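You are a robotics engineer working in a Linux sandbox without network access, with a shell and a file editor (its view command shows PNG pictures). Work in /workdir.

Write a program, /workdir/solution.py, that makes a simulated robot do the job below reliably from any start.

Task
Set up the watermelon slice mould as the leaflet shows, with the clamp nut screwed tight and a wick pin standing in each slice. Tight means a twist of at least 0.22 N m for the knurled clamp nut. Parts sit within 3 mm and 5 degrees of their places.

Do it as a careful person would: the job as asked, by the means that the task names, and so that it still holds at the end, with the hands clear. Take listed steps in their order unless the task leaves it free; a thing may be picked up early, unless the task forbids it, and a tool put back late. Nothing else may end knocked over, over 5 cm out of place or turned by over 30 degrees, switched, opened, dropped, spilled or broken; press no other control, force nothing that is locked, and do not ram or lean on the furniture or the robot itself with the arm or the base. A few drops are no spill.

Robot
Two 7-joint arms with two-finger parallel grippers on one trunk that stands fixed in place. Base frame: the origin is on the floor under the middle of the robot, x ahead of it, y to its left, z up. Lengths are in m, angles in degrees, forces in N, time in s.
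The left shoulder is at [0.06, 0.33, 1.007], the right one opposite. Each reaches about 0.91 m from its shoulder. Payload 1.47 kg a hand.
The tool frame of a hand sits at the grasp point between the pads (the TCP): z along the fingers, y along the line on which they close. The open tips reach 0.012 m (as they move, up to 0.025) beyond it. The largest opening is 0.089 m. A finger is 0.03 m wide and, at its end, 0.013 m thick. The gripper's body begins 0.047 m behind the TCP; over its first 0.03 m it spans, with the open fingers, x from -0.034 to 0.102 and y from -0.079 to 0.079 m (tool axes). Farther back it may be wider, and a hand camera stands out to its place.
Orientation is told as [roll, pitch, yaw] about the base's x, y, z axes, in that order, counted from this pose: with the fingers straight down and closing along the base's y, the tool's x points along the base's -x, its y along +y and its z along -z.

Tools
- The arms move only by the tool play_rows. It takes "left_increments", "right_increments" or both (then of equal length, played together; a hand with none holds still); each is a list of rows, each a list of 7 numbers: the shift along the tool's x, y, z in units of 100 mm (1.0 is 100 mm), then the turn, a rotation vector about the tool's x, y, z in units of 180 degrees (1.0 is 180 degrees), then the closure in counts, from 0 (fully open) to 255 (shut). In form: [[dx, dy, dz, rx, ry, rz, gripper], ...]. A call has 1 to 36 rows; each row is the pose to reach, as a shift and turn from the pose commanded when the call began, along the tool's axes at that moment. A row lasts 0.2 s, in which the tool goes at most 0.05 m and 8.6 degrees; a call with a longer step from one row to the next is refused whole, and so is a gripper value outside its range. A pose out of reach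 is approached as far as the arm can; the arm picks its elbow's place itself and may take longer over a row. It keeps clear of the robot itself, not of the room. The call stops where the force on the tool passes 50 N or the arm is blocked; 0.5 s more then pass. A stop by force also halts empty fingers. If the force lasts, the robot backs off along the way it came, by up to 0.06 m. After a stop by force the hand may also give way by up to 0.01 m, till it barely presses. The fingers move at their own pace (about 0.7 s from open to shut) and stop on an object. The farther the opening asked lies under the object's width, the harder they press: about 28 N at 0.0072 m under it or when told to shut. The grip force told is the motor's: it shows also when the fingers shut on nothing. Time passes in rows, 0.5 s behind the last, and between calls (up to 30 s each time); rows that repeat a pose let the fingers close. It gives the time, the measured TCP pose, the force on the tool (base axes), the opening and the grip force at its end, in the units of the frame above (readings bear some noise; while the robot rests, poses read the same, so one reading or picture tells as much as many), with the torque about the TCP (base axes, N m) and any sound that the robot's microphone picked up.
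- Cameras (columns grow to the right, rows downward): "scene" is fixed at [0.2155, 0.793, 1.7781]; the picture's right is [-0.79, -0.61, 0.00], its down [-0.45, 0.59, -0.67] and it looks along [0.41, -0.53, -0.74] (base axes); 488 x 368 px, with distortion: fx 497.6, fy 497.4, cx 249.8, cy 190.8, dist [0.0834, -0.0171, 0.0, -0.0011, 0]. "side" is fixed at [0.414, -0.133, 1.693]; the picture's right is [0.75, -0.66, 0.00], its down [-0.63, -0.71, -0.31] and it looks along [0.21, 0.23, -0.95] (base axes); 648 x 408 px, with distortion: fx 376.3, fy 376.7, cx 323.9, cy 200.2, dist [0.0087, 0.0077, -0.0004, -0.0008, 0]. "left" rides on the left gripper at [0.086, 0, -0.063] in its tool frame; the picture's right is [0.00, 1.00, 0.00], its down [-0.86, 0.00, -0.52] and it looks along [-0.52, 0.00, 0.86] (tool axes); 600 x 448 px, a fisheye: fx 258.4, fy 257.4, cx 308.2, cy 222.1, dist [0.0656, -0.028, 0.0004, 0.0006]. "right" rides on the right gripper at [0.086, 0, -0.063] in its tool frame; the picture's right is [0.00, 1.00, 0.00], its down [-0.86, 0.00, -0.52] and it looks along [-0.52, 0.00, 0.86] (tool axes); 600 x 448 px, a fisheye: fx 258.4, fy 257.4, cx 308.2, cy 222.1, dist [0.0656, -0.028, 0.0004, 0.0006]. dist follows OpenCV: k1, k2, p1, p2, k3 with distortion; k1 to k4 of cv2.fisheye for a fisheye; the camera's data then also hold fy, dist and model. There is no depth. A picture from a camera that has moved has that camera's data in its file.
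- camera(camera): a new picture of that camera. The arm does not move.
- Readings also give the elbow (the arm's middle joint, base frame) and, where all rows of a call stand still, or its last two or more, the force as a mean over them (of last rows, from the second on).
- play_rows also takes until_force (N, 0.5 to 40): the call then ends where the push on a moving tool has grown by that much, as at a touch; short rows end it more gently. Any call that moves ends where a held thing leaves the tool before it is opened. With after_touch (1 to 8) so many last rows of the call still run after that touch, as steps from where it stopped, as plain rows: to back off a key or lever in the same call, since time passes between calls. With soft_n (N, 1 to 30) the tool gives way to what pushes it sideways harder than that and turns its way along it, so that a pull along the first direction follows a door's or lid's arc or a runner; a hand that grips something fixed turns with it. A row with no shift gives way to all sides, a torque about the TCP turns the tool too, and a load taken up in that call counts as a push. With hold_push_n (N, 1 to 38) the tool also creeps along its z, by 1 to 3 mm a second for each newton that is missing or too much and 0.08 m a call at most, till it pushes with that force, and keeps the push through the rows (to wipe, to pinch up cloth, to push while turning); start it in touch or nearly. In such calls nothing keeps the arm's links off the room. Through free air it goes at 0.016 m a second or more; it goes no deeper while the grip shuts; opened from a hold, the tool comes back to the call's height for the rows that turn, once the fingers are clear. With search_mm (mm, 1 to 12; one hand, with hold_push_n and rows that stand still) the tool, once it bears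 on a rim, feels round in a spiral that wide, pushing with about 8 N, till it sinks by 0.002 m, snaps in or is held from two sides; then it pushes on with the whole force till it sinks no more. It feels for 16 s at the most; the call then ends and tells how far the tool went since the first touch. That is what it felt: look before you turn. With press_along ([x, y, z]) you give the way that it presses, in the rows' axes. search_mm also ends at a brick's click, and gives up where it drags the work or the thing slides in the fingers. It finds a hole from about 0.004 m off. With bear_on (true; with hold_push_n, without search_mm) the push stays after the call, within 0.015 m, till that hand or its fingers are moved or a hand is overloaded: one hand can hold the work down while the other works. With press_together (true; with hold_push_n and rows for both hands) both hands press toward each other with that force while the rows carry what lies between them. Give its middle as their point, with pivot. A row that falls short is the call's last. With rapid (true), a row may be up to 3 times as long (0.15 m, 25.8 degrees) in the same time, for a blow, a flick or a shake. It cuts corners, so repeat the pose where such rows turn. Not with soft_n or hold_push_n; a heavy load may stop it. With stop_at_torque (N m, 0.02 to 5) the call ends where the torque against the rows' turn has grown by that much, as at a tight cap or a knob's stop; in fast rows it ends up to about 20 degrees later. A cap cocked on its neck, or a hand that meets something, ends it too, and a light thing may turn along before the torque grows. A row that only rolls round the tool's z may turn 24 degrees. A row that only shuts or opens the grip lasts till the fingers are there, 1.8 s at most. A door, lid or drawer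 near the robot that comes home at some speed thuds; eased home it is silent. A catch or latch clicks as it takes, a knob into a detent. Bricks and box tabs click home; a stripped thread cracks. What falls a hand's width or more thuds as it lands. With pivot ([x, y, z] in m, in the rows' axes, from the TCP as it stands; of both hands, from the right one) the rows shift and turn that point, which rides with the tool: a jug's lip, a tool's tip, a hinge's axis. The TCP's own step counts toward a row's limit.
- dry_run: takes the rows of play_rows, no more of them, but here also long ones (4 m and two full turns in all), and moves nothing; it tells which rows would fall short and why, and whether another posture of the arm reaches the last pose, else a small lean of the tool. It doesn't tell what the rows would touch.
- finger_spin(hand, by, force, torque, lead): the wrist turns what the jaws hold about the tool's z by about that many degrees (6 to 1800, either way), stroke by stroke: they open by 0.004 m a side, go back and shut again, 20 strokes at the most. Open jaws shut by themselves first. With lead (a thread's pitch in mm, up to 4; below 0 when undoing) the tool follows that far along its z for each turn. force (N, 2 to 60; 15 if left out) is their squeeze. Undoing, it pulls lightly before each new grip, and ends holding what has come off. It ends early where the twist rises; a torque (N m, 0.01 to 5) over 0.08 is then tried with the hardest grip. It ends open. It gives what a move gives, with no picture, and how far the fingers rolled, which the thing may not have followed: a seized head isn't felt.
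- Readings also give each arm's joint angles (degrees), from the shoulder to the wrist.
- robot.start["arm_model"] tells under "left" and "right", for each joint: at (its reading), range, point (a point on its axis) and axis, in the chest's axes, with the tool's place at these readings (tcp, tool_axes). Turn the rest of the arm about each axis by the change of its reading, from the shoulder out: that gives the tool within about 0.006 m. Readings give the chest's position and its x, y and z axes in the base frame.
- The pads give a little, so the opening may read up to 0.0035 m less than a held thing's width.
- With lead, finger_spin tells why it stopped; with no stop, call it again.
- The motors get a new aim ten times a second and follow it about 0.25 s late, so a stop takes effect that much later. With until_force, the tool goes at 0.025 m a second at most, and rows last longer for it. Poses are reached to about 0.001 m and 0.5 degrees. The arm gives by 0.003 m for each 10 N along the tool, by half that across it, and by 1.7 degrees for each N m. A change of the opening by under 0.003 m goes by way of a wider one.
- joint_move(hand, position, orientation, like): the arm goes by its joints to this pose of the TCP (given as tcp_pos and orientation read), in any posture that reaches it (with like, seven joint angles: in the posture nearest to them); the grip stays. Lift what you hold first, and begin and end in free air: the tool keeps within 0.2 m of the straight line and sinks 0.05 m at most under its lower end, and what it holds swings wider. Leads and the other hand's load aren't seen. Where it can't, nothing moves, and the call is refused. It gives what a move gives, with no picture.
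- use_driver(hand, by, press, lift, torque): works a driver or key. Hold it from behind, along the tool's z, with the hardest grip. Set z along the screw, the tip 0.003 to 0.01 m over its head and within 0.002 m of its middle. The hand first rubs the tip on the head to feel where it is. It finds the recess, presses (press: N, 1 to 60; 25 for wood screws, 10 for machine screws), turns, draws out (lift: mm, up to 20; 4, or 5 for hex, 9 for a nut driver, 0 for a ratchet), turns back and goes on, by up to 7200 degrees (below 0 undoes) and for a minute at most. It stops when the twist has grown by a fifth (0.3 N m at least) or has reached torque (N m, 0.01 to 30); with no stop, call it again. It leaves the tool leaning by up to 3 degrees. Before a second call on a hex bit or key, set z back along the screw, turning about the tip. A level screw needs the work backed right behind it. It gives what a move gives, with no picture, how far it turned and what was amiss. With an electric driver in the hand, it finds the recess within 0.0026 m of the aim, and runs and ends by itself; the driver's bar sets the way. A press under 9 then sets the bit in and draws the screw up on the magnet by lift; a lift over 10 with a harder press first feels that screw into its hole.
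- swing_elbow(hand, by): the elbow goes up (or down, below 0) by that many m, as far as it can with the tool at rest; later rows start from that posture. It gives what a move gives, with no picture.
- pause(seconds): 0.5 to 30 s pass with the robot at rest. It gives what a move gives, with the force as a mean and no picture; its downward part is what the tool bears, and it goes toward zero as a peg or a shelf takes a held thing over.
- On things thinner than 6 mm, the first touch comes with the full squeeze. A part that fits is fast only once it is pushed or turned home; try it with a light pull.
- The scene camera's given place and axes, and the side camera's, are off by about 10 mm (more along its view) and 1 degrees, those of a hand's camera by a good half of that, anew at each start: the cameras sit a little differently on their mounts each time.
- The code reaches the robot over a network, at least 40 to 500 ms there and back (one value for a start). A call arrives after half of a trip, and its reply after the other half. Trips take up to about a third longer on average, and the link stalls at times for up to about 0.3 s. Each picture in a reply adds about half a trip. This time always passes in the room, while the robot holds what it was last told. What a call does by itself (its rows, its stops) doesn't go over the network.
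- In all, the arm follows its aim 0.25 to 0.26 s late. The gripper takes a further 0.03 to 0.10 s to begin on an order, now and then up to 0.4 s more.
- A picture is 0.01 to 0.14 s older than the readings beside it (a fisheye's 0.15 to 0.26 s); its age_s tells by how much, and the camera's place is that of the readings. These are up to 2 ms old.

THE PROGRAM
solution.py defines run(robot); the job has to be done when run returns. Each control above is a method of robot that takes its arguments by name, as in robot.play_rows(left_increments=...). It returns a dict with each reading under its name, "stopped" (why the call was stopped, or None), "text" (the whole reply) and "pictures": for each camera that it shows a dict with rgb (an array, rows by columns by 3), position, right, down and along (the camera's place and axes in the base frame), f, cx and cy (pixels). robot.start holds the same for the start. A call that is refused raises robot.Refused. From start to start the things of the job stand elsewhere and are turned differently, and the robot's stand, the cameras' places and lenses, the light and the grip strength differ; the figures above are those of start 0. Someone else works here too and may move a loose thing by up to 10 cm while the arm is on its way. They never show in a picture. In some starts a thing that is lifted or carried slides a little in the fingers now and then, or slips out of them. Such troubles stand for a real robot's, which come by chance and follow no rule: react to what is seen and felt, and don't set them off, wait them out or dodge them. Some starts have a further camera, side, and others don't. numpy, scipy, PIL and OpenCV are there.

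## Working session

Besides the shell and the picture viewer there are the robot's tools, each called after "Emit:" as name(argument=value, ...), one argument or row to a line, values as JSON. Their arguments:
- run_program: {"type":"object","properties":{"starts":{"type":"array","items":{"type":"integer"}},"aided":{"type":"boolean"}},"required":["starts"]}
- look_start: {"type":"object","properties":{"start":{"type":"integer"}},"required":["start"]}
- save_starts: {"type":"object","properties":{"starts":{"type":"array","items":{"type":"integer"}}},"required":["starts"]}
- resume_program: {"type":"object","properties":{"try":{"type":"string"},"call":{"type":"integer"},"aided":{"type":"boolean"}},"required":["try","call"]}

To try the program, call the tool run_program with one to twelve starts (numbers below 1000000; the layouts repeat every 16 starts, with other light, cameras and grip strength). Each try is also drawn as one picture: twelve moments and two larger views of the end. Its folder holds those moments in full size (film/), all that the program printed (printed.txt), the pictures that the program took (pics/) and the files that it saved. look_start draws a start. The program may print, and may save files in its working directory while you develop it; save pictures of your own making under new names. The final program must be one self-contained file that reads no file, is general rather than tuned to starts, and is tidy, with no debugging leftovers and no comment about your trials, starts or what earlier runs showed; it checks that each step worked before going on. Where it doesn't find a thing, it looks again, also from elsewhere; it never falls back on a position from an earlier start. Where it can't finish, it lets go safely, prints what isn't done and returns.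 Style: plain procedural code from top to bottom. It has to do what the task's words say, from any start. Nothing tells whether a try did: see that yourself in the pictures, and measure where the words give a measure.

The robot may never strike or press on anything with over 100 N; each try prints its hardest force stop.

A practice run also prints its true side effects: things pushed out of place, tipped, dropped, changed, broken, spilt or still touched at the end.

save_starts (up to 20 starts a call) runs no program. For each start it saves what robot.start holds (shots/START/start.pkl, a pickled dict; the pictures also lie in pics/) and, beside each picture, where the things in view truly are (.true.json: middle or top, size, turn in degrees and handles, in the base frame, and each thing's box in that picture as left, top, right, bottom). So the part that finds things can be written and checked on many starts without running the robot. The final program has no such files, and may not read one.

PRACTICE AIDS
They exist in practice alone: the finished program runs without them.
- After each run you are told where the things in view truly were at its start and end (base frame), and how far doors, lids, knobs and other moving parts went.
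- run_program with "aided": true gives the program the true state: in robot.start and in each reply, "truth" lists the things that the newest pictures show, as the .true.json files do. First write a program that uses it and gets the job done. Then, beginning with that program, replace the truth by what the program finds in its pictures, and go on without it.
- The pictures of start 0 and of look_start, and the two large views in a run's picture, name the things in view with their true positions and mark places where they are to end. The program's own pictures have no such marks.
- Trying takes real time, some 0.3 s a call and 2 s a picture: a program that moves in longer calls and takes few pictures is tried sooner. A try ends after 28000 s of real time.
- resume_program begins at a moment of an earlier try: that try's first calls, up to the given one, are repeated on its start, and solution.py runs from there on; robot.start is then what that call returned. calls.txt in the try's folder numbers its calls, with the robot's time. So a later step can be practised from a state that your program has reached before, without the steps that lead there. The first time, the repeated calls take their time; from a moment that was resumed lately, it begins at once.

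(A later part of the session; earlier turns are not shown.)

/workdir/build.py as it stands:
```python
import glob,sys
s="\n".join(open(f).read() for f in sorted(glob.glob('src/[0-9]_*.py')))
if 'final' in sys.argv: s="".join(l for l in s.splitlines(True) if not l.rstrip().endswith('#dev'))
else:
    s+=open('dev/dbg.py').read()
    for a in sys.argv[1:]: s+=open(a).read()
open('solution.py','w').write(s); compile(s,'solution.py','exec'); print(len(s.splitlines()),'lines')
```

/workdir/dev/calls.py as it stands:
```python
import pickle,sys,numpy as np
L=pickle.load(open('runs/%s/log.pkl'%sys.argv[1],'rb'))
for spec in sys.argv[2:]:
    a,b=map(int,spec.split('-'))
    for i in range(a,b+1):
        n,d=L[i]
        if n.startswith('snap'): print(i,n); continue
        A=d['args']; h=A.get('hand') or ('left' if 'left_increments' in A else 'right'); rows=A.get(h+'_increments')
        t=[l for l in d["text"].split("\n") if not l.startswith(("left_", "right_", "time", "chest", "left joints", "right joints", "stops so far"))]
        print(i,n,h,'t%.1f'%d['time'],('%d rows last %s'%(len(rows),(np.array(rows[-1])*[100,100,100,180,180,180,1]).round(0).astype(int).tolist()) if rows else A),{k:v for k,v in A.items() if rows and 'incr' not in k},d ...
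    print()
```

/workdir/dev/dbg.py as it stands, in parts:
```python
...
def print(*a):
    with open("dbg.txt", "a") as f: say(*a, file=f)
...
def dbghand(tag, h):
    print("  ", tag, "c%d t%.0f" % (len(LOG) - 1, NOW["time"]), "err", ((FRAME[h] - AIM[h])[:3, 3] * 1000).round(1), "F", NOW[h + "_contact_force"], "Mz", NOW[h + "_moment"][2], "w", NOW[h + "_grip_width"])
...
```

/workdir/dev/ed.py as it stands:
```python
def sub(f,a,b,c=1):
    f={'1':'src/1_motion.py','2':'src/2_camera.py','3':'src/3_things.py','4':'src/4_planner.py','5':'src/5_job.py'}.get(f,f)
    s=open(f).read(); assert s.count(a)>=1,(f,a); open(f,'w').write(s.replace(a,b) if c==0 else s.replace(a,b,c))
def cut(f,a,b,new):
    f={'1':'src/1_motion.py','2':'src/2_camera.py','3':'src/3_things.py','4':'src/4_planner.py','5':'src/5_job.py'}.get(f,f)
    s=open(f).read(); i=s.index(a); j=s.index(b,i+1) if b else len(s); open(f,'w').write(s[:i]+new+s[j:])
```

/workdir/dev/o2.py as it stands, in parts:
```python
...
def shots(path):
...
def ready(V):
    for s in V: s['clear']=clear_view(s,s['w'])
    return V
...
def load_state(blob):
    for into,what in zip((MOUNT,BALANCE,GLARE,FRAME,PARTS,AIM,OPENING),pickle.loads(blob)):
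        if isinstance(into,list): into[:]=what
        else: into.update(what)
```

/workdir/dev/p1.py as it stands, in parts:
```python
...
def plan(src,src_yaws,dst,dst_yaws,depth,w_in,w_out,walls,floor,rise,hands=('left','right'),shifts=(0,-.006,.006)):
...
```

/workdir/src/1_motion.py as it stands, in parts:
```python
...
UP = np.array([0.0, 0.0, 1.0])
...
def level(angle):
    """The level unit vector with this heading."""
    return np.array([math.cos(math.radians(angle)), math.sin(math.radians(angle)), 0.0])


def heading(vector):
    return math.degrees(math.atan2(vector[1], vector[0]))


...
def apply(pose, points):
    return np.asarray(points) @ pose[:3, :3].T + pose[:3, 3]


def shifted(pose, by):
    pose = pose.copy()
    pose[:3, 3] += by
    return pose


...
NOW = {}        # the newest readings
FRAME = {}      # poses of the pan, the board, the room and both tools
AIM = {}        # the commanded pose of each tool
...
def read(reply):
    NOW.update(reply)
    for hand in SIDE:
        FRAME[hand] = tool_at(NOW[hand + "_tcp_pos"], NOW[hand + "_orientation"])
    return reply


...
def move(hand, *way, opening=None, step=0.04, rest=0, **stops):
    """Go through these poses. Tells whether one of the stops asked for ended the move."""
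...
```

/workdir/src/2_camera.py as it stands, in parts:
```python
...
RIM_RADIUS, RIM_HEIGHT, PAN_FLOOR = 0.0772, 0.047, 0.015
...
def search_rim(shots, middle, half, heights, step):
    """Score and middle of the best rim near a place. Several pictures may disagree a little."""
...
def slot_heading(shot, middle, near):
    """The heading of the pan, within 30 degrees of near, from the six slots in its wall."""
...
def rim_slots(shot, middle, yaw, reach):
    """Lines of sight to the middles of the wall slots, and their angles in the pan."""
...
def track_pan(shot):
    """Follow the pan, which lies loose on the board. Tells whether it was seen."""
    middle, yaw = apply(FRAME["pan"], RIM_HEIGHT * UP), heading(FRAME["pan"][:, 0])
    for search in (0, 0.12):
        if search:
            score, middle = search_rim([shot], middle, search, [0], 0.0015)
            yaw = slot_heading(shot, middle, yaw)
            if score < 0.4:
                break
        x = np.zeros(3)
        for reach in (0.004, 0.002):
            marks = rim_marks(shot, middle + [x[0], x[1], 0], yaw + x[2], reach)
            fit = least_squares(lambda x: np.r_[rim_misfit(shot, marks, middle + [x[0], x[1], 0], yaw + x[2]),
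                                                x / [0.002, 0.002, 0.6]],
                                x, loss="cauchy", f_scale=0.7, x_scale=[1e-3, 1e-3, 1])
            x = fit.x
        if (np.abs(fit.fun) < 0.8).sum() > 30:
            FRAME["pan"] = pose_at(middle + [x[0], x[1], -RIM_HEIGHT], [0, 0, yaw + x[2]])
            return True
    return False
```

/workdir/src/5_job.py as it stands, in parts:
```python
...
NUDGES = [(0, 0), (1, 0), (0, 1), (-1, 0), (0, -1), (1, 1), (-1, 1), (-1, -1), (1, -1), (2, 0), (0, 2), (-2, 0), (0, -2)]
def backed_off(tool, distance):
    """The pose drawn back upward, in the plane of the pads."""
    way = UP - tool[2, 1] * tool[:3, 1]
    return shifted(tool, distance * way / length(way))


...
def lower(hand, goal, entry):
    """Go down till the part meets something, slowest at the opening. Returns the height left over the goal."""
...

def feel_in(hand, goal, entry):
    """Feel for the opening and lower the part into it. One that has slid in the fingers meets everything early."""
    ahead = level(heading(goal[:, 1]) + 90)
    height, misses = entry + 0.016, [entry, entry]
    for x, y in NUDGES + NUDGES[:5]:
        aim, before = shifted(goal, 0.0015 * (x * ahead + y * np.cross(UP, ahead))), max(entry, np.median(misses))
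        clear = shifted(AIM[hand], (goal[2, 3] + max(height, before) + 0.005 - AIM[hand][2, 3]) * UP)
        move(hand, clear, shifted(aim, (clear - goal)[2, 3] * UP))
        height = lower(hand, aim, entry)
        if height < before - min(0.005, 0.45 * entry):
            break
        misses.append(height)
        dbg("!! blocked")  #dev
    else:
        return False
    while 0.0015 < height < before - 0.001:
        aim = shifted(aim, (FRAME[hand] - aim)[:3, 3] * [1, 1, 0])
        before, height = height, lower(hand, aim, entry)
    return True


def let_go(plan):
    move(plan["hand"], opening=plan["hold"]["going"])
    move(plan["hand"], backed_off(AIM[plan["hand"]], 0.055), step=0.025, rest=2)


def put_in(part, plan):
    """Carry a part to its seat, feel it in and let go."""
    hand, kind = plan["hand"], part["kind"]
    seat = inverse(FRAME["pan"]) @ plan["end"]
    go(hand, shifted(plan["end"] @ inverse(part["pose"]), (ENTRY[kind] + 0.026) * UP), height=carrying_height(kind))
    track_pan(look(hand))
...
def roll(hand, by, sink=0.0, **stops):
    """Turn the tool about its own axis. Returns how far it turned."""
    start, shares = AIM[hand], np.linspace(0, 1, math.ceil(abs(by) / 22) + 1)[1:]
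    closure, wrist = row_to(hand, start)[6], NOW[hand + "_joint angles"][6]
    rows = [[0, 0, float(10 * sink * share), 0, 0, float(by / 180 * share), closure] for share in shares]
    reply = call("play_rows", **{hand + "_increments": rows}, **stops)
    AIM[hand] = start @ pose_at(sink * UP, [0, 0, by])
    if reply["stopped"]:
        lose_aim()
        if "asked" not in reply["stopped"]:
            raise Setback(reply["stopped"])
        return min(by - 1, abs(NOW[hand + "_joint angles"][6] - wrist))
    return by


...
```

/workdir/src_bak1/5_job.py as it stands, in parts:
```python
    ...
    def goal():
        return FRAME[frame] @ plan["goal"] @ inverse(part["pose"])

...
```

```bash
cd /workdir; cat > dev/t1.py <<'E'
exec(open('dev/o2.py').read())
def dbg(*a): pass
for run in sys.argv[1:]:
    V=shots('runs/%s/log.pkl'%run); L=pickle.load(open('runs/%s/log.pkl'%run,'rb')); print(run)
    for k,s in enumerate(V):
        if k<12 or k>46: continue
        load_state(s['state']); T=[t for t in s['truth'] if 'pan' in t['name'].split()]
        before=FRAME['pan'].copy(); load_state(L[min(s['n']+1,len(L)-1)][1]['state']); after=FRAME['pan'].copy()
        if np.allclose(before,after) or not T: continue
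        FRAME['pan']=before; ready([s]); middle,yaw=apply(before,RIM_HEIGHT*UP),heading(before[:,0])
        sh=slot_heading(s,middle,yaw)
        m=[len(rim_slots(s,middle,y,0.002)[1]) for y in (yaw,sh)]
        track_pan(s)
        print(' ',k,'c%d'%s['n'],'true',T[0]['yaw']+90,'before %.1f after %.1f now %.1f'%(yaw,heading(after[:,0]),heading(FRAME['pan'][:,0])),'slot_heading %.1f'%sh,m,(1000*(FRAME['pan'][:2,3]-T[0]['centre'][:2])).round(1))
E
python3 dev/t1.py 028_start500 028_start507 028_start509 028_start505
```

```text
028_start500
  14 c41 true 0.0 before -0.1 after -0.1 now -0.1 slot_heading -1.6 [4, 4] [-0.2  0.1]
  15 c46 true 0.0 before -0.1 after -0.1 now -0.1 slot_heading -1.1 [4, 4] [-0.3  0.2]
  17 c55 true 0.0 before -0.1 after 0.0 now 0.0 slot_heading -1.6 [3, 3] [-0.4  0.2]
  18 c60 true 0.0 before 0.0 after -0.0 now -0.0 slot_heading -1.5 [3, 3] [-0.2  0.3]
  20 c70 true 0.0 before -0.0 after -0.0 now -0.0 slot_heading -1.5 [3, 3] [-0.1  0.4]
  21 c75 true 0.0 before -0.0 after -0.1 now -0.1 slot_heading -1.5 [3, 3] [-0.3 -0.2]
  23 c84 true 0.0 before -0.1 after -0.2 now -0.2 slot_heading 0.9 [3, 3] [0.2 0. ]
  24 c89 true 0.0 before -0.2 after -0.1 now -0.1 slot_heading -0.7 [3, 3] [0.4 0.1]
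  26 c98 true 0.0 before -0.1 after -0.0 now -0.0 slot_heading -1.6 [5, 5] [-0.2  0.2]
  27 c103 true 0.0 before -0.0 after 0.0 now 0.0 slot_heading -1.5 [5, 5] [-0.1  0.2]
  29 c112 true 0.0 before 0.0 after -0.0 now -0.0 slot_heading -1.5 [5, 5] [ 0.1 -0.4]
  30 c117 true 0.0 before -0.0 after -0.0 now -0.0 slot_heading -1.5 [5, 5] [-0.2 -0.3]
  32 c126 true 0.0 before -0.0 after -0.0 now -0.0 slot_heading -1.5 [5, 5] [-0.1 -0. ]
  33 c131 true 0.0 before -0.0 after 0.1 now 0.1 slot_heading -1.5 [5, 5] [-0.1  0.1]
  36 c142 true 0.0 before 0.1 after -0.0 now -0.0 slot_heading -1.9 [3, 3] [-0.2 -0.1]
  37 c147 true 0.0 before -0.0 after -0.1 now -0.1 slot_heading -1.5 [4, 4] [-0.7  0. ]
  38 c205 true -5.0 before -0.1 after -0.1 now -0.1 slot_heading -5.6 [0, 4] [-0.2 -0.5]
  40 c215 true -5.0 before -0.1 after -0.1 now -0.1 slot_heading -6.1 [0, 3] [ 0.1 -0.6]
  41 c256 true -5.0 before -0.1 after -0.1 now -0.1 slot_heading -6.1 [0, 3] [-0.1 -0.3]
028_start507
  15 c43 true 0.0 before -0.1 after -0.1 now -0.1 slot_heading 1.4 [4, 4] [-0.2  0. ]
  16 c48 true 0.0 before -0.1 after -0.1 now -0.1 slot_heading -1.6 [4, 4] [-0.3 -0.2]
  18 c57 true 0.0 before -0.1 after -0.1 now -0.1 slot_heading -1.6 [3, 3] [-0.2  0.1]
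  19 c64 true 0.0 before -0.1 after -0.0 now -0.0 slot_heading -1.6 [3, 3] [-0.1 -0.2]
  21 c73 true 0.0 before -0.0 after 0.0 now 0.0 slot_heading -1.5 [3, 3] [ 0.  -0.2]
  22 c84 true 0.0 before 0.0 after -0.1 now -0.1 slot_heading -1.5 [3, 3] [ 0.1 -0.3]
  24 c93 true 0.0 before -0.1 after -0.2 now -0.2 slot_heading -0.6 [3, 3] [0.2 0.3]
  25 c98 true 0.0 before -0.2 after -0.3 now -0.3 slot_heading -1.2 [3, 3] [0.2 0.3]
  27 c107 true 0.0 before -0.3 after -0.0 now -0.0 slot_heading -1.3 [5, 5] [-0.1  0.2]
  28 c112 true 0.0 before -0.0 after -0.1 now -0.1 slot_heading -1.5 [5, 5] [-0.2  0.2]
  30 c121 true 0.0 before -0.1 after -0.1 now -0.1 slot_heading -1.6 [5, 5] [-0.  -0.1]
  31 c126 true 0.0 before -0.1 after -0.1 now -0.1 slot_heading -1.6 [5, 5] [ 0.2 -0. ]
  33 c135 true 0.0 before -0.1 after -0.1 now -0.1 slot_heading -1.6 [5, 5] [-0.   0.2]
  34 c146 true 0.0 before -0.1 after -0.1 now -0.1 slot_heading -1.1 [5, 5] [ 0.2 -0.2]
  39 c162 true 0.0 before -0.1 after 0.0 now 0.0 slot_heading -1.6 [3, 3] [-0. -0.]
  40 c167 true 0.0 before 0.0 after -0.0 now -0.0 slot_heading -1.5 [4, 4] [0.2 0.1]
  41 c225 true -4.0 before -0.0 after -0.0 now -0.0 slot_heading -3.0 [0, 5] [-0.1 -0. ]
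  43 c235 true -4.0 before -0.0 after -0.0 now -0.0 slot_heading -5.5 [0, 2] [ 0. -0.]
  44 c263 true -4.0 before -0.0 after -0.0 now -0.0 slot_heading -5.5 [0, 2] [-0.1  0.2]
028_start509
  14 c42 true 0.0 before -0.1 after -0.0 now -0.0 slot_heading 1.9 [4, 4] [-0.2  0.2]
  15 c47 true 0.0 before -0.0 after -0.2 now -0.2 slot_heading -1.5 [4, 4] [-0.2  0.2]
  17 c56 true 0.0 before -0.2 after -0.1 now -0.1 slot_heading -0.7 [3, 3] [0.  0.2]
  18 c61 true 0.0 before -0.1 after -0.2 now -0.2 slot_heading -1.6 [3, 3] [ 0.3 -0.1]
  20 c70 true 0.0 before -0.2 after -0.0 now -0.0 slot_heading -1.2 [3, 3] [0.  0.2]
  21 c82 true 0.0 before -0.0 after -0.1 now -0.1 slot_heading -1.5 [3, 3] [-0.3  0.1]
  23 c91 true 0.0 before -0.1 after -0.1 now -0.1 slot_heading -1.1 [3, 3] [-0.1  0.1]
  24 c96 true 0.0 before -0.1 after -0.1 now -0.1 slot_heading -1.1 [3, 3] [0.2 0.2]
  26 c105 true 0.0 before -0.1 after -0.0 now -0.0 slot_heading -1.1 [5, 5] [0.2 0.1]
  27 c110 true 0.0 before -0.0 after -0.0 now -0.0 slot_heading -1.0 [5, 5] [ 0.2 -0.1]
  29 c119 true 0.0 before -0.0 after -0.0 now -0.0 slot_heading -1.5 [5, 5] [0.  0.1]
  30 c124 true 0.0 before -0.0 after -0.1 now -0.1 slot_heading -1.5 [5, 5] [ 0.2 -0. ]
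  32 c133 true 0.0 before -0.1 after -0.0 now -0.0 slot_heading -1.6 [5, 5] [0.  0.4]
  33 c138 true 0.0 before -0.0 after -0.1 now -0.1 slot_heading -1.5 [5, 5] [ 0.1 -0. ]
  38 c154 true 0.0 before -0.1 after -0.2 now -0.2 slot_heading -1.6 [5, 5] [-0.2 -0.1]
  39 c159 true 0.0 before -0.2 after -0.3 now -0.3 slot_heading -1.7 [4, 4] [0.  0.3]
  40 c217 true -4.0 before -0.3 after -0.3 now -0.3 slot_heading -4.8 [0, 5] [-0.2  0.5]
  42 c227 true -4.0 before -0.3 after -0.3 now -0.3 slot_heading -5.8 [0, 3] [-0.4  0.3]
  43 c240 true -4.0 before -0.3 after -0.3 now -0.3 slot_heading -5.8 [0, 3] [-0.5  0.4]
  45 c249 true -4.0 before -0.3 after -0.3 now -0.3 slot_heading -5.8 [0, 5] [-0.4  0.2]
  46 c269 true -4.0 before -0.3 after -0.3 now -0.3 slot_heading -5.8 [0, 5] [0.3 0.4]
028_start505
  14 c41 true 0.0 before -0.1 after -0.0 now -0.0 slot_heading -1.6 [4, 4] [-0.4 -0. ]
  15 c46 true 0.0 before -0.0 after -0.1 now -0.1 slot_heading -1.5 [4, 4] [-0.1 -0. ]
  17 c55 true 0.0 before -0.1 after -0.0 now -0.0 slot_heading -1.6 [3, 3] [-0.   0.2]
  18 c60 true 0.0 before -0.0 after -0.1 now -0.1 slot_heading -2.0 [3, 3] [0.2 0.4]
  20 c69 true 0.0 before -0.1 after -0.2 now -0.2 slot_heading -1.6 [3, 3] [-0.2  0. ]
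  21 c74 true 0.0 before -0.2 after -0.3 now -0.3 slot_heading -1.7 [3, 3] [-0.   0.1]
  23 c83 true 0.0 before -0.3 after -0.3 now -0.3 slot_heading -1.3 [3, 3] [0.1 0.1]
  24 c88 true 0.0 before -0.3 after -0.2 now -0.2 slot_heading -1.3 [3, 3] [0.2 0.2]
  26 c97 true 0.0 before -0.2 after -0.2 now -0.2 slot_heading -1.7 [5, 5] [-0.3  0.2]
  27 c102 true 0.0 before -0.2 after -0.1 now -0.1 slot_heading -1.7 [5, 5] [-0.1  0.2]
  29 c111 true 0.0 before -0.1 after -0.1 now -0.1 slot_heading -1.6 [5, 5] [-0.   0.1]
  30 c116 true 0.0 before -0.1 after -0.1 now -0.1 slot_heading -1.6 [5, 5] [-0.  -0.1]
  32 c125 true 0.0 before -0.1 after -0.1 now -0.1 slot_heading -1.6 [5, 5] [-0.2  0. ]
  33 c130 true 0.0 before -0.1 after -0.1 now -0.1 slot_heading -1.6 [5, 5] [-0.1 -0. ]
  36 c141 true 0.0 before -0.1 after -0.2 now -0.2 slot_heading 1.4 [3, 4] [-0.1 -0. ]
  37 c146 true 0.0 before -0.2 after -0.0 now -0.0 slot_heading -1.7 [4, 4] [-0.4 -0. ]
  38 c206 true 3.0 before -0.0 after 2.6 now 2.6 slot_heading 1.0 [3, 5] [0.4 0.4]
  40 c216 true 3.0 before 2.6 after 2.4 now 2.4 slot_heading 1.6 [3, 3] [0.1 0.7]
  41 c221 true 3.0 before 2.4 after 2.5 now 2.5 slot_heading 1.9 [3, 3] [0.5 0.4]
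  43 c229 true 3.0 before 2.5 after 2.5 now 2.5 slot_heading 1.0 [5, 5] [-0.   0.3]
  44 c234 true 3.0 before 2.5 after 2.6 now 2.6 slot_heading 1.0 [5, 5] [0.2 0.4]
  46 c245 true 3.0 before 2.6 after 2.6 now 2.6 slot_heading 1.6 [3, 3] [0.  0.8]
```

```bash
cd /workdir; cat > dev/blk.py <<'E'
import sys,glob,re
for p in sorted(glob.glob(sys.argv[1]+'/dbg.txt')):
    out=[];cur=None
    for l in open(p):
        if l.startswith('PLAN'): cur=[l.split()[1][0],[]]; out.append(cur)
        m=re.match(r'\s+down (\S+)',l)
        if m and cur: cur[1].append(m.group(1))
    print(p[5:17],' '.join('%s[%s]'%(k,' '.join(h)) for k,h in out if len(h)>1)[:330])
E
python3 dev/blk.py 'runs/028_*'; awk '/PLAN nut/{p=1} p{print} /stroke/{if(p)exit}' runs/028_start504/dbg.txt | grep -v "pic\|blocked" | cut -c1-120
```

```text
028_start500 p[10.2 10.0 10.0 10.0 9.8 9.8 9.9 9.7 9.7 9.6 9.2 9.2 8.7 8.1 7.2 6.6 5.6 4.4 3.0 -0.1]
028_start501 d[28.5 28.9 -0.3] p[9.1 9.9 9.8 -0.4]
028_start502 d[29.9 31.7 31.0 0.1] d[29.8 31.8 0.1]
028_start503 d[29.8 31.8 31.5 -0.0]
028_start504 d[29.6 31.4 29.7 -0.0] d[32.0 29.7 0.0] d[18.3 18.3] n[2.8 6.1 2.7 2.6 6.1 6.1 2.5 6.2 6.2 6.3 6.1 2.6 2.6]
028_start505 p[9.7 9.6 9.6 -0.6] p[9.6 9.2 -0.3]
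028_start506 d[29.4 30.5 0.1] d[30.5 31.5 29.0 0.3] p[8.6 -0.1]
028_start507 d[29.5 0.2] d[29.0 30.8 29.1 0.0] d[28.8 29.6 32.1 0.3] p[9.7 9.7 9.8 9.7 9.5 9.3 8.8 8.6 7.9 7.2 5.9 5.1 4.4]
028_start508 d[30.1 31.5 31.3 6.8 5.3 4.3 3.6] p[9.8 9.7 -0.3] p[9.8 9.6 -0.3]
028_start509 d[28.3 31.4 34.2 2.3 1.9] p[10.0 9.9 10.0 9.9 -0.4] p[9.4 9.3 9.1 8.6 8.0 7.0 5.9 4.3 3.8]
028_start510 d[29.1 28.9 31.9 -0.1] d[30.4 32.1 30.1 0.3] d[29.0 31.2 -0.0] d[30.2 30.7 32.0 -0.1] p[9.2 -0.3]
028_start511 d[30.9 30.9 30.2 5.7 5.5] p[9.6 -0.3]
PLAN nut 7 c143 t312 right seat hold [ 0.  0. 30.] [   0.   15. -172.] [   0.   15. -150.] [ 0. 17.] [ 0.777 -0.167  0.7
  match [139.] [0.9281]
   update nut true-est [-0.7  0.   0.7] dyaw 5.2 tilt 0 est 0.0
  match [167.] [0.8323]
   update nut true-est [-0.7 -0.3  0.7] dyaw 2.6 tilt 0 est 0.0
PLAN nut 7 c148 t323 right seat hold [ 0.  0. 30.] [   0.   15. -165.] [   0.   15. -150.] [ 0. 17.] [ 0.778 -0.167  0.7
  match [139.] [0.9065]
   update nut true-est [-1.1 -0.1  0.7] dyaw -0.4 tilt 0 est 0.0
  match [168.] [0.8155]
   update nut true-est [-1.2 -0.3  0.7] dyaw -1.9 tilt 0 est 0.0
   at c155 t334 err [-0.1  1.6  0.7] F [-0.1, -0.2, 0.6] Mz -0.04 w 0.0499
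   shut c156 t336 err [-0.2  1.5  0.5] F [-0.2, -0.4, 0.5] Mz -0.05 w 0.0317
   lifted nut true-est [-1.2 -0.4  1.1] dyaw -1.9 tilt 0 est 0.0
   off aim c158 t341 err [-2.5  0.1  3.2] F [-0.1, -0.1, 0.0] Mz 0.02 w 0.0317
   pan [0.6355 0.08   0.7383] -0.17 [([0.635, 0.08, 0.768], -90.0)]
   hover nut true-est [-2.1 -0.6 -2.7] dyaw -4.9 tilt 0 est 0.2
   down 2.8 c162 t347 err [0.7 0.6 0. ] F [-0.4, 0.1, 0.0] Mz 0.01 w 0.0317
   down 6.1 c164 t351 err [0.7 0.7 0. ] F [-0.4, 1.1, 0.3] Mz 0.0 w 0.0317
   down 2.7 c166 t355 err [ 0.  -1.3  0. ] F [-1.2, -1.8, 2.2] Mz 0.01 w 0.0317
   down 2.6 c168 t358 err [-0.8  0.3  0. ] F [-0.6, -0.8, -3.8] Mz 0.03 w 0.0317
   down 6.1 c170 t362 err [0.5 0.3 0. ] F [0.3, 0.1, 1.1] Mz 0.02 w 0.0317
   down 6.1 c172 t365 err [0.3 0.6 0. ] F [-0.4, -0.1, 1.5] Mz 0.01 w 0.0317
   down 2.5 c174 t368 err [ 0.2 -0.5  0. ] F [-0.5, -0.1, -0.6] Mz -0.01 w 0.0317
   down 6.2 c176 t372 err [-0.5 -0.2  0. ] F [-0.9, -0.3, 0.5] Mz 0.01 w 0.0317
   down 6.2 c178 t375 err [0.  0.4 0. ] F [-0.8, -0.6, 0.0] Mz 0.01 w 0.0317
   down 6.3 c180 t378 err [0.1 0.2 0. ] F [0.4, -0.7, 0.3] Mz -0.02 w 0.0317
   down 6.1 c182 t381 err [-0.6 -0.2  0. ] F [0.1, -0.7, 0.6] Mz 0.01 w 0.0317
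   down 2.6 c184 t385 err [-0.8  0.6  0. ] F [0.3, 0.0, 0.2] Mz -0.01 w 0.0317
   down 2.6 c185 t386 err [-0.8  0.5  0.1] F [0.3, 0.1, 0.8] Mz 0.01 w 0.0317
   in nut true-est [-1.1 -1.  -2.6] dyaw -4.8 tilt 0 est 0.1
   seated nut true-est [-0.3 -0.4  0.6] dyaw -4.6 tilt 0 est 3.2
  off [-0.4559 -0.3138 -0.6594] 3.202417999488165
  match [136.] [0.8456]
   off aim c190 t398 err [-0.3 -0.9  4.4] F [0.7, -1.1, 0.0] Mz -0.03 w 0.044
   stroke 210 c195 t406 err [0.2 0.2 0.5] F [1.0, -1.0, 0.3] Mz -0.02 w 0.0317
```

```bash
cd /workdir; grep -l "left the tool" runs/*/dbg.txt runs/*/printed.txt 2>/dev/null | xargs -n1 dirname | sort -u | tr '\n' ' '; python3 - <<'E'
import pickle,glob,numpy as np
print()
for p in sorted(glob.glob('runs/0*/log.pkl')):
    if p[5:8] in ('027',): continue
    try: L=pickle.load(open(p,'rb'))
    except Exception as e: continue
    for i,(n,d) in enumerate(L):
        if d.get('stopped') and 'left the tool' in d['stopped']:
            h='left' if 'left hand' in d['stopped'] else 'right'
            # time since the grip shut
            j=i-1
            while j>0 and L[j][1].get(h+'_finger_force',9)>3: j-=1
            k=j+1
            while h+'_tcp_pos' not in L[k][1]: k+=1
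            w=[L[m][1][h+'_grip_width'] for m in range(k,i) if h+'_grip_width' in L[m][1]]
            print(p[5:17],i,d['stopped'][:30],'dt %.1f'%(d['time']-L[k][1]['time']),'moved',((np.array(d[h+'_tcp_pos'])-L[k][1][h+'_tcp_pos'])*1000).round(),'w',w[-1:] )
E
```

```text
runs/014_start16 runs/020_start304 runs/024_start403 runs/025_start400 runs/025_start405 runs/025_start412 runs/027_start418 runs/027_start420 runs/027_start423 runs/027_start426 runs/027_start434 runs/027_start450 runs/028_start511 
014_start16/ 63 stopped in row 8 (left hand):  dt 3.8 moved [  15. -181.   60.] w [0.0027]
020_start304 36 stopped in row 10 (left hand): dt 3.5 moved [ 12. 189.  92.] w [0.0118]
024_start403 143 stopped in row 12 (left hand): dt 3.9 moved [ -56. -277.   95.] w [0.0023]
024_start403 174 stopped in row 8 (left hand):  dt 3.3 moved [ 81. -33.  94.] w [0.0593]
025_start400 182 stopped in row 24 (left hand): dt 7.0 moved [  25. -306.  162.] w [0.0597]
025_start405 376 stopped in row 12 (left hand): dt 4.3 moved [-182.   22.   87.] w [0.0597]
025_start405 430 stopped in row 3 (left hand):  dt 2.5 moved [-2.  1. 52.] w [0.0601]
025_start405 693 stopped in row 1 (left hand):  dt 21.4 moved [-175. -370.  153.] w [0.0599]
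025_start412 214 stopped in row 4 (left hand):  dt 16.5 moved [ -56. -340.  140.] w [0.0595]
025_start412 295 stopped in row 6 (right hand): dt 3.0 moved [-18.   3. 134.] w [0.0601]
028_start511 43 stopped in row 7 (right hand): dt 3.3 moved [-65. 104.  96.] w [0.034]
```

```bash
cd /workdir; python3 - <<'E'
exec(open('dev/ed.py').read())
sub('2','''            score, middle = search_rim([shot], middle, search, [0], 0.0015)
            yaw = slot_heading(shot, middle, yaw)
            if score < 0.4:
                break
        x = np.zeros(3)
''','''            score, middle = search_rim([shot], middle, search, [0], 0.0015)
            if score < 0.4:
                break
        yaw = max(yaw, slot_heading(shot, middle, yaw), key=lambda yaw: len(rim_slots(shot, middle, yaw, 0.002)[1]))
        x = np.zeros(3)
''')
sub('5','''    start, shares = AIM[hand], np.linspace(0, 1, math.ceil(abs(by) / 22) + 1)[1:]''','''    start, shares = AIM[hand], np.linspace(0, 1, math.ceil(abs(by) / (6 if stops else 22)) + 1)[1:]''')
sub('5','''def let_go(plan):
    move(plan["hand"], opening=plan["hold"]["going"])
    move(plan["hand"], backed_off(AIM[plan["hand"]], 0.055), step=0.025, rest=2)
''','''def let_go(plan):
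    """Take any pull off a part, open the fingers and draw back."""
    hand = plan["hand"]
    pull = -NOW[hand + "_contact_force"][2]
    if pull > 0.8:
        move(hand, shifted(AIM[hand], -0.001 * min(4, pull + 0.5) * UP), rest=1)
        dbghand("eased", hand)  #dev
    move(hand, opening=plan["hold"]["going"])
    move(hand, backed_off(AIM[hand], 0.055), step=0.025, rest=2)
''')
E
python3 dev/t1.py 028_start500 028_start507 028_start509 | awk '{d=$10-$4; if (d>0.6||d<-0.6||$4!=0) print}'; python3 dev/calls.py 028_start502 157-157 | cut -c250-700; W=600 python3 dev/calls.py 028_start502 157-157 | cut -c200-900
```

```text
028_start500
  38 c205 true -5.0 before -0.1 after -0.1 now -5.4 slot_heading -5.6 [0, 4] [-0.2 -0.5]
  40 c215 true -5.0 before -0.1 after -0.1 now -5.3 slot_heading -6.1 [0, 3] [ 0.1 -0.6]
  41 c256 true -5.0 before -0.1 after -0.1 now -5.4 slot_heading -6.1 [0, 3] [-0.1 -0.3]
028_start507
  41 c225 true -4.0 before -0.0 after -0.0 now -4.4 slot_heading -3.0 [0, 5] [-0.1 -0. ]
  43 c235 true -4.0 before -0.0 after -0.0 now -4.4 slot_heading -5.5 [0, 2] [ 0.1 -0. ]
  44 c263 true -4.0 before -0.0 after -0.0 now -4.5 slot_heading -5.5 [0, 2] [-0.1  0.3]
028_start509
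  40 c217 true -4.0 before -0.3 after -0.3 now -4.5 slot_heading -4.8 [0, 5] [-0.1  0.5]
  42 c227 true -4.0 before -0.3 after -0.3 now -4.7 slot_heading -5.8 [0, 3] [-0.4  0.3]
  43 c240 true -4.0 before -0.3 after -0.3 now -4.6 slot_heading -5.8 [0, 3] [-0.5  0.4]
  45 c249 true -4.0 before -0.3 after -0.3 now -4.4 slot_heading -5.8 [0, 5] [-0.4  0.2]
  46 c269 true -4.0 before -0.3 after -0.3 now -4.4 slot_heading -5.8 [0, 5] [0.3 0.4]
changed by as much as was asked; the commanded pose now lies on the row's line, as far along as t

pped in row 10 (left hand): the force on the tool changed by as much as was asked; the commanded pose now lies on the row's line, as far along as the tool got
```

```bash
cd /workdir; python3 - <<'E'
exec(open('dev/ed.py').read())
cut('5','def feel_in','def let_go','''def feel_in(hand, goal, entry):
    """Feel for the opening and lower the part into it. Tells whether it went in.

    A part that has slid in the fingers meets everything early. One that gives way in them sinks bit by bit.
    """
    ahead, drop = level(heading(goal[:, 1]) + 90), min(0.007, 0.45 * entry)
    height, misses = entry + 0.016, [entry, entry]
    for x, y in NUDGES + NUDGES[:5]:
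        aim, before = shifted(goal, 0.0015 * (x * ahead + y * np.cross(UP, ahead))), sorted(misses)[-2]
        clear = shifted(AIM[hand], (goal[2, 3] + max(height, before) + 0.005 - AIM[hand][2, 3]) * UP)
        move(hand, clear, shifted(aim, (clear - goal)[2, 3] * UP))
        height = lower(hand, aim, entry)
        if height < before - drop:
            break
        misses.append(height)
        dbg("!! blocked")  #dev
    if height > misses[-1] - drop / 2 and height > 0.0015:
        return False
    while 0.0015 < height < before - 0.001:
        aim = shifted(aim, (FRAME[hand] - aim)[:3, 3] * [1, 1, 0])
        before, height = height, lower(hand, aim, entry)
    return True


''')
E
python3 build.py
```

```text
1649 lines
```

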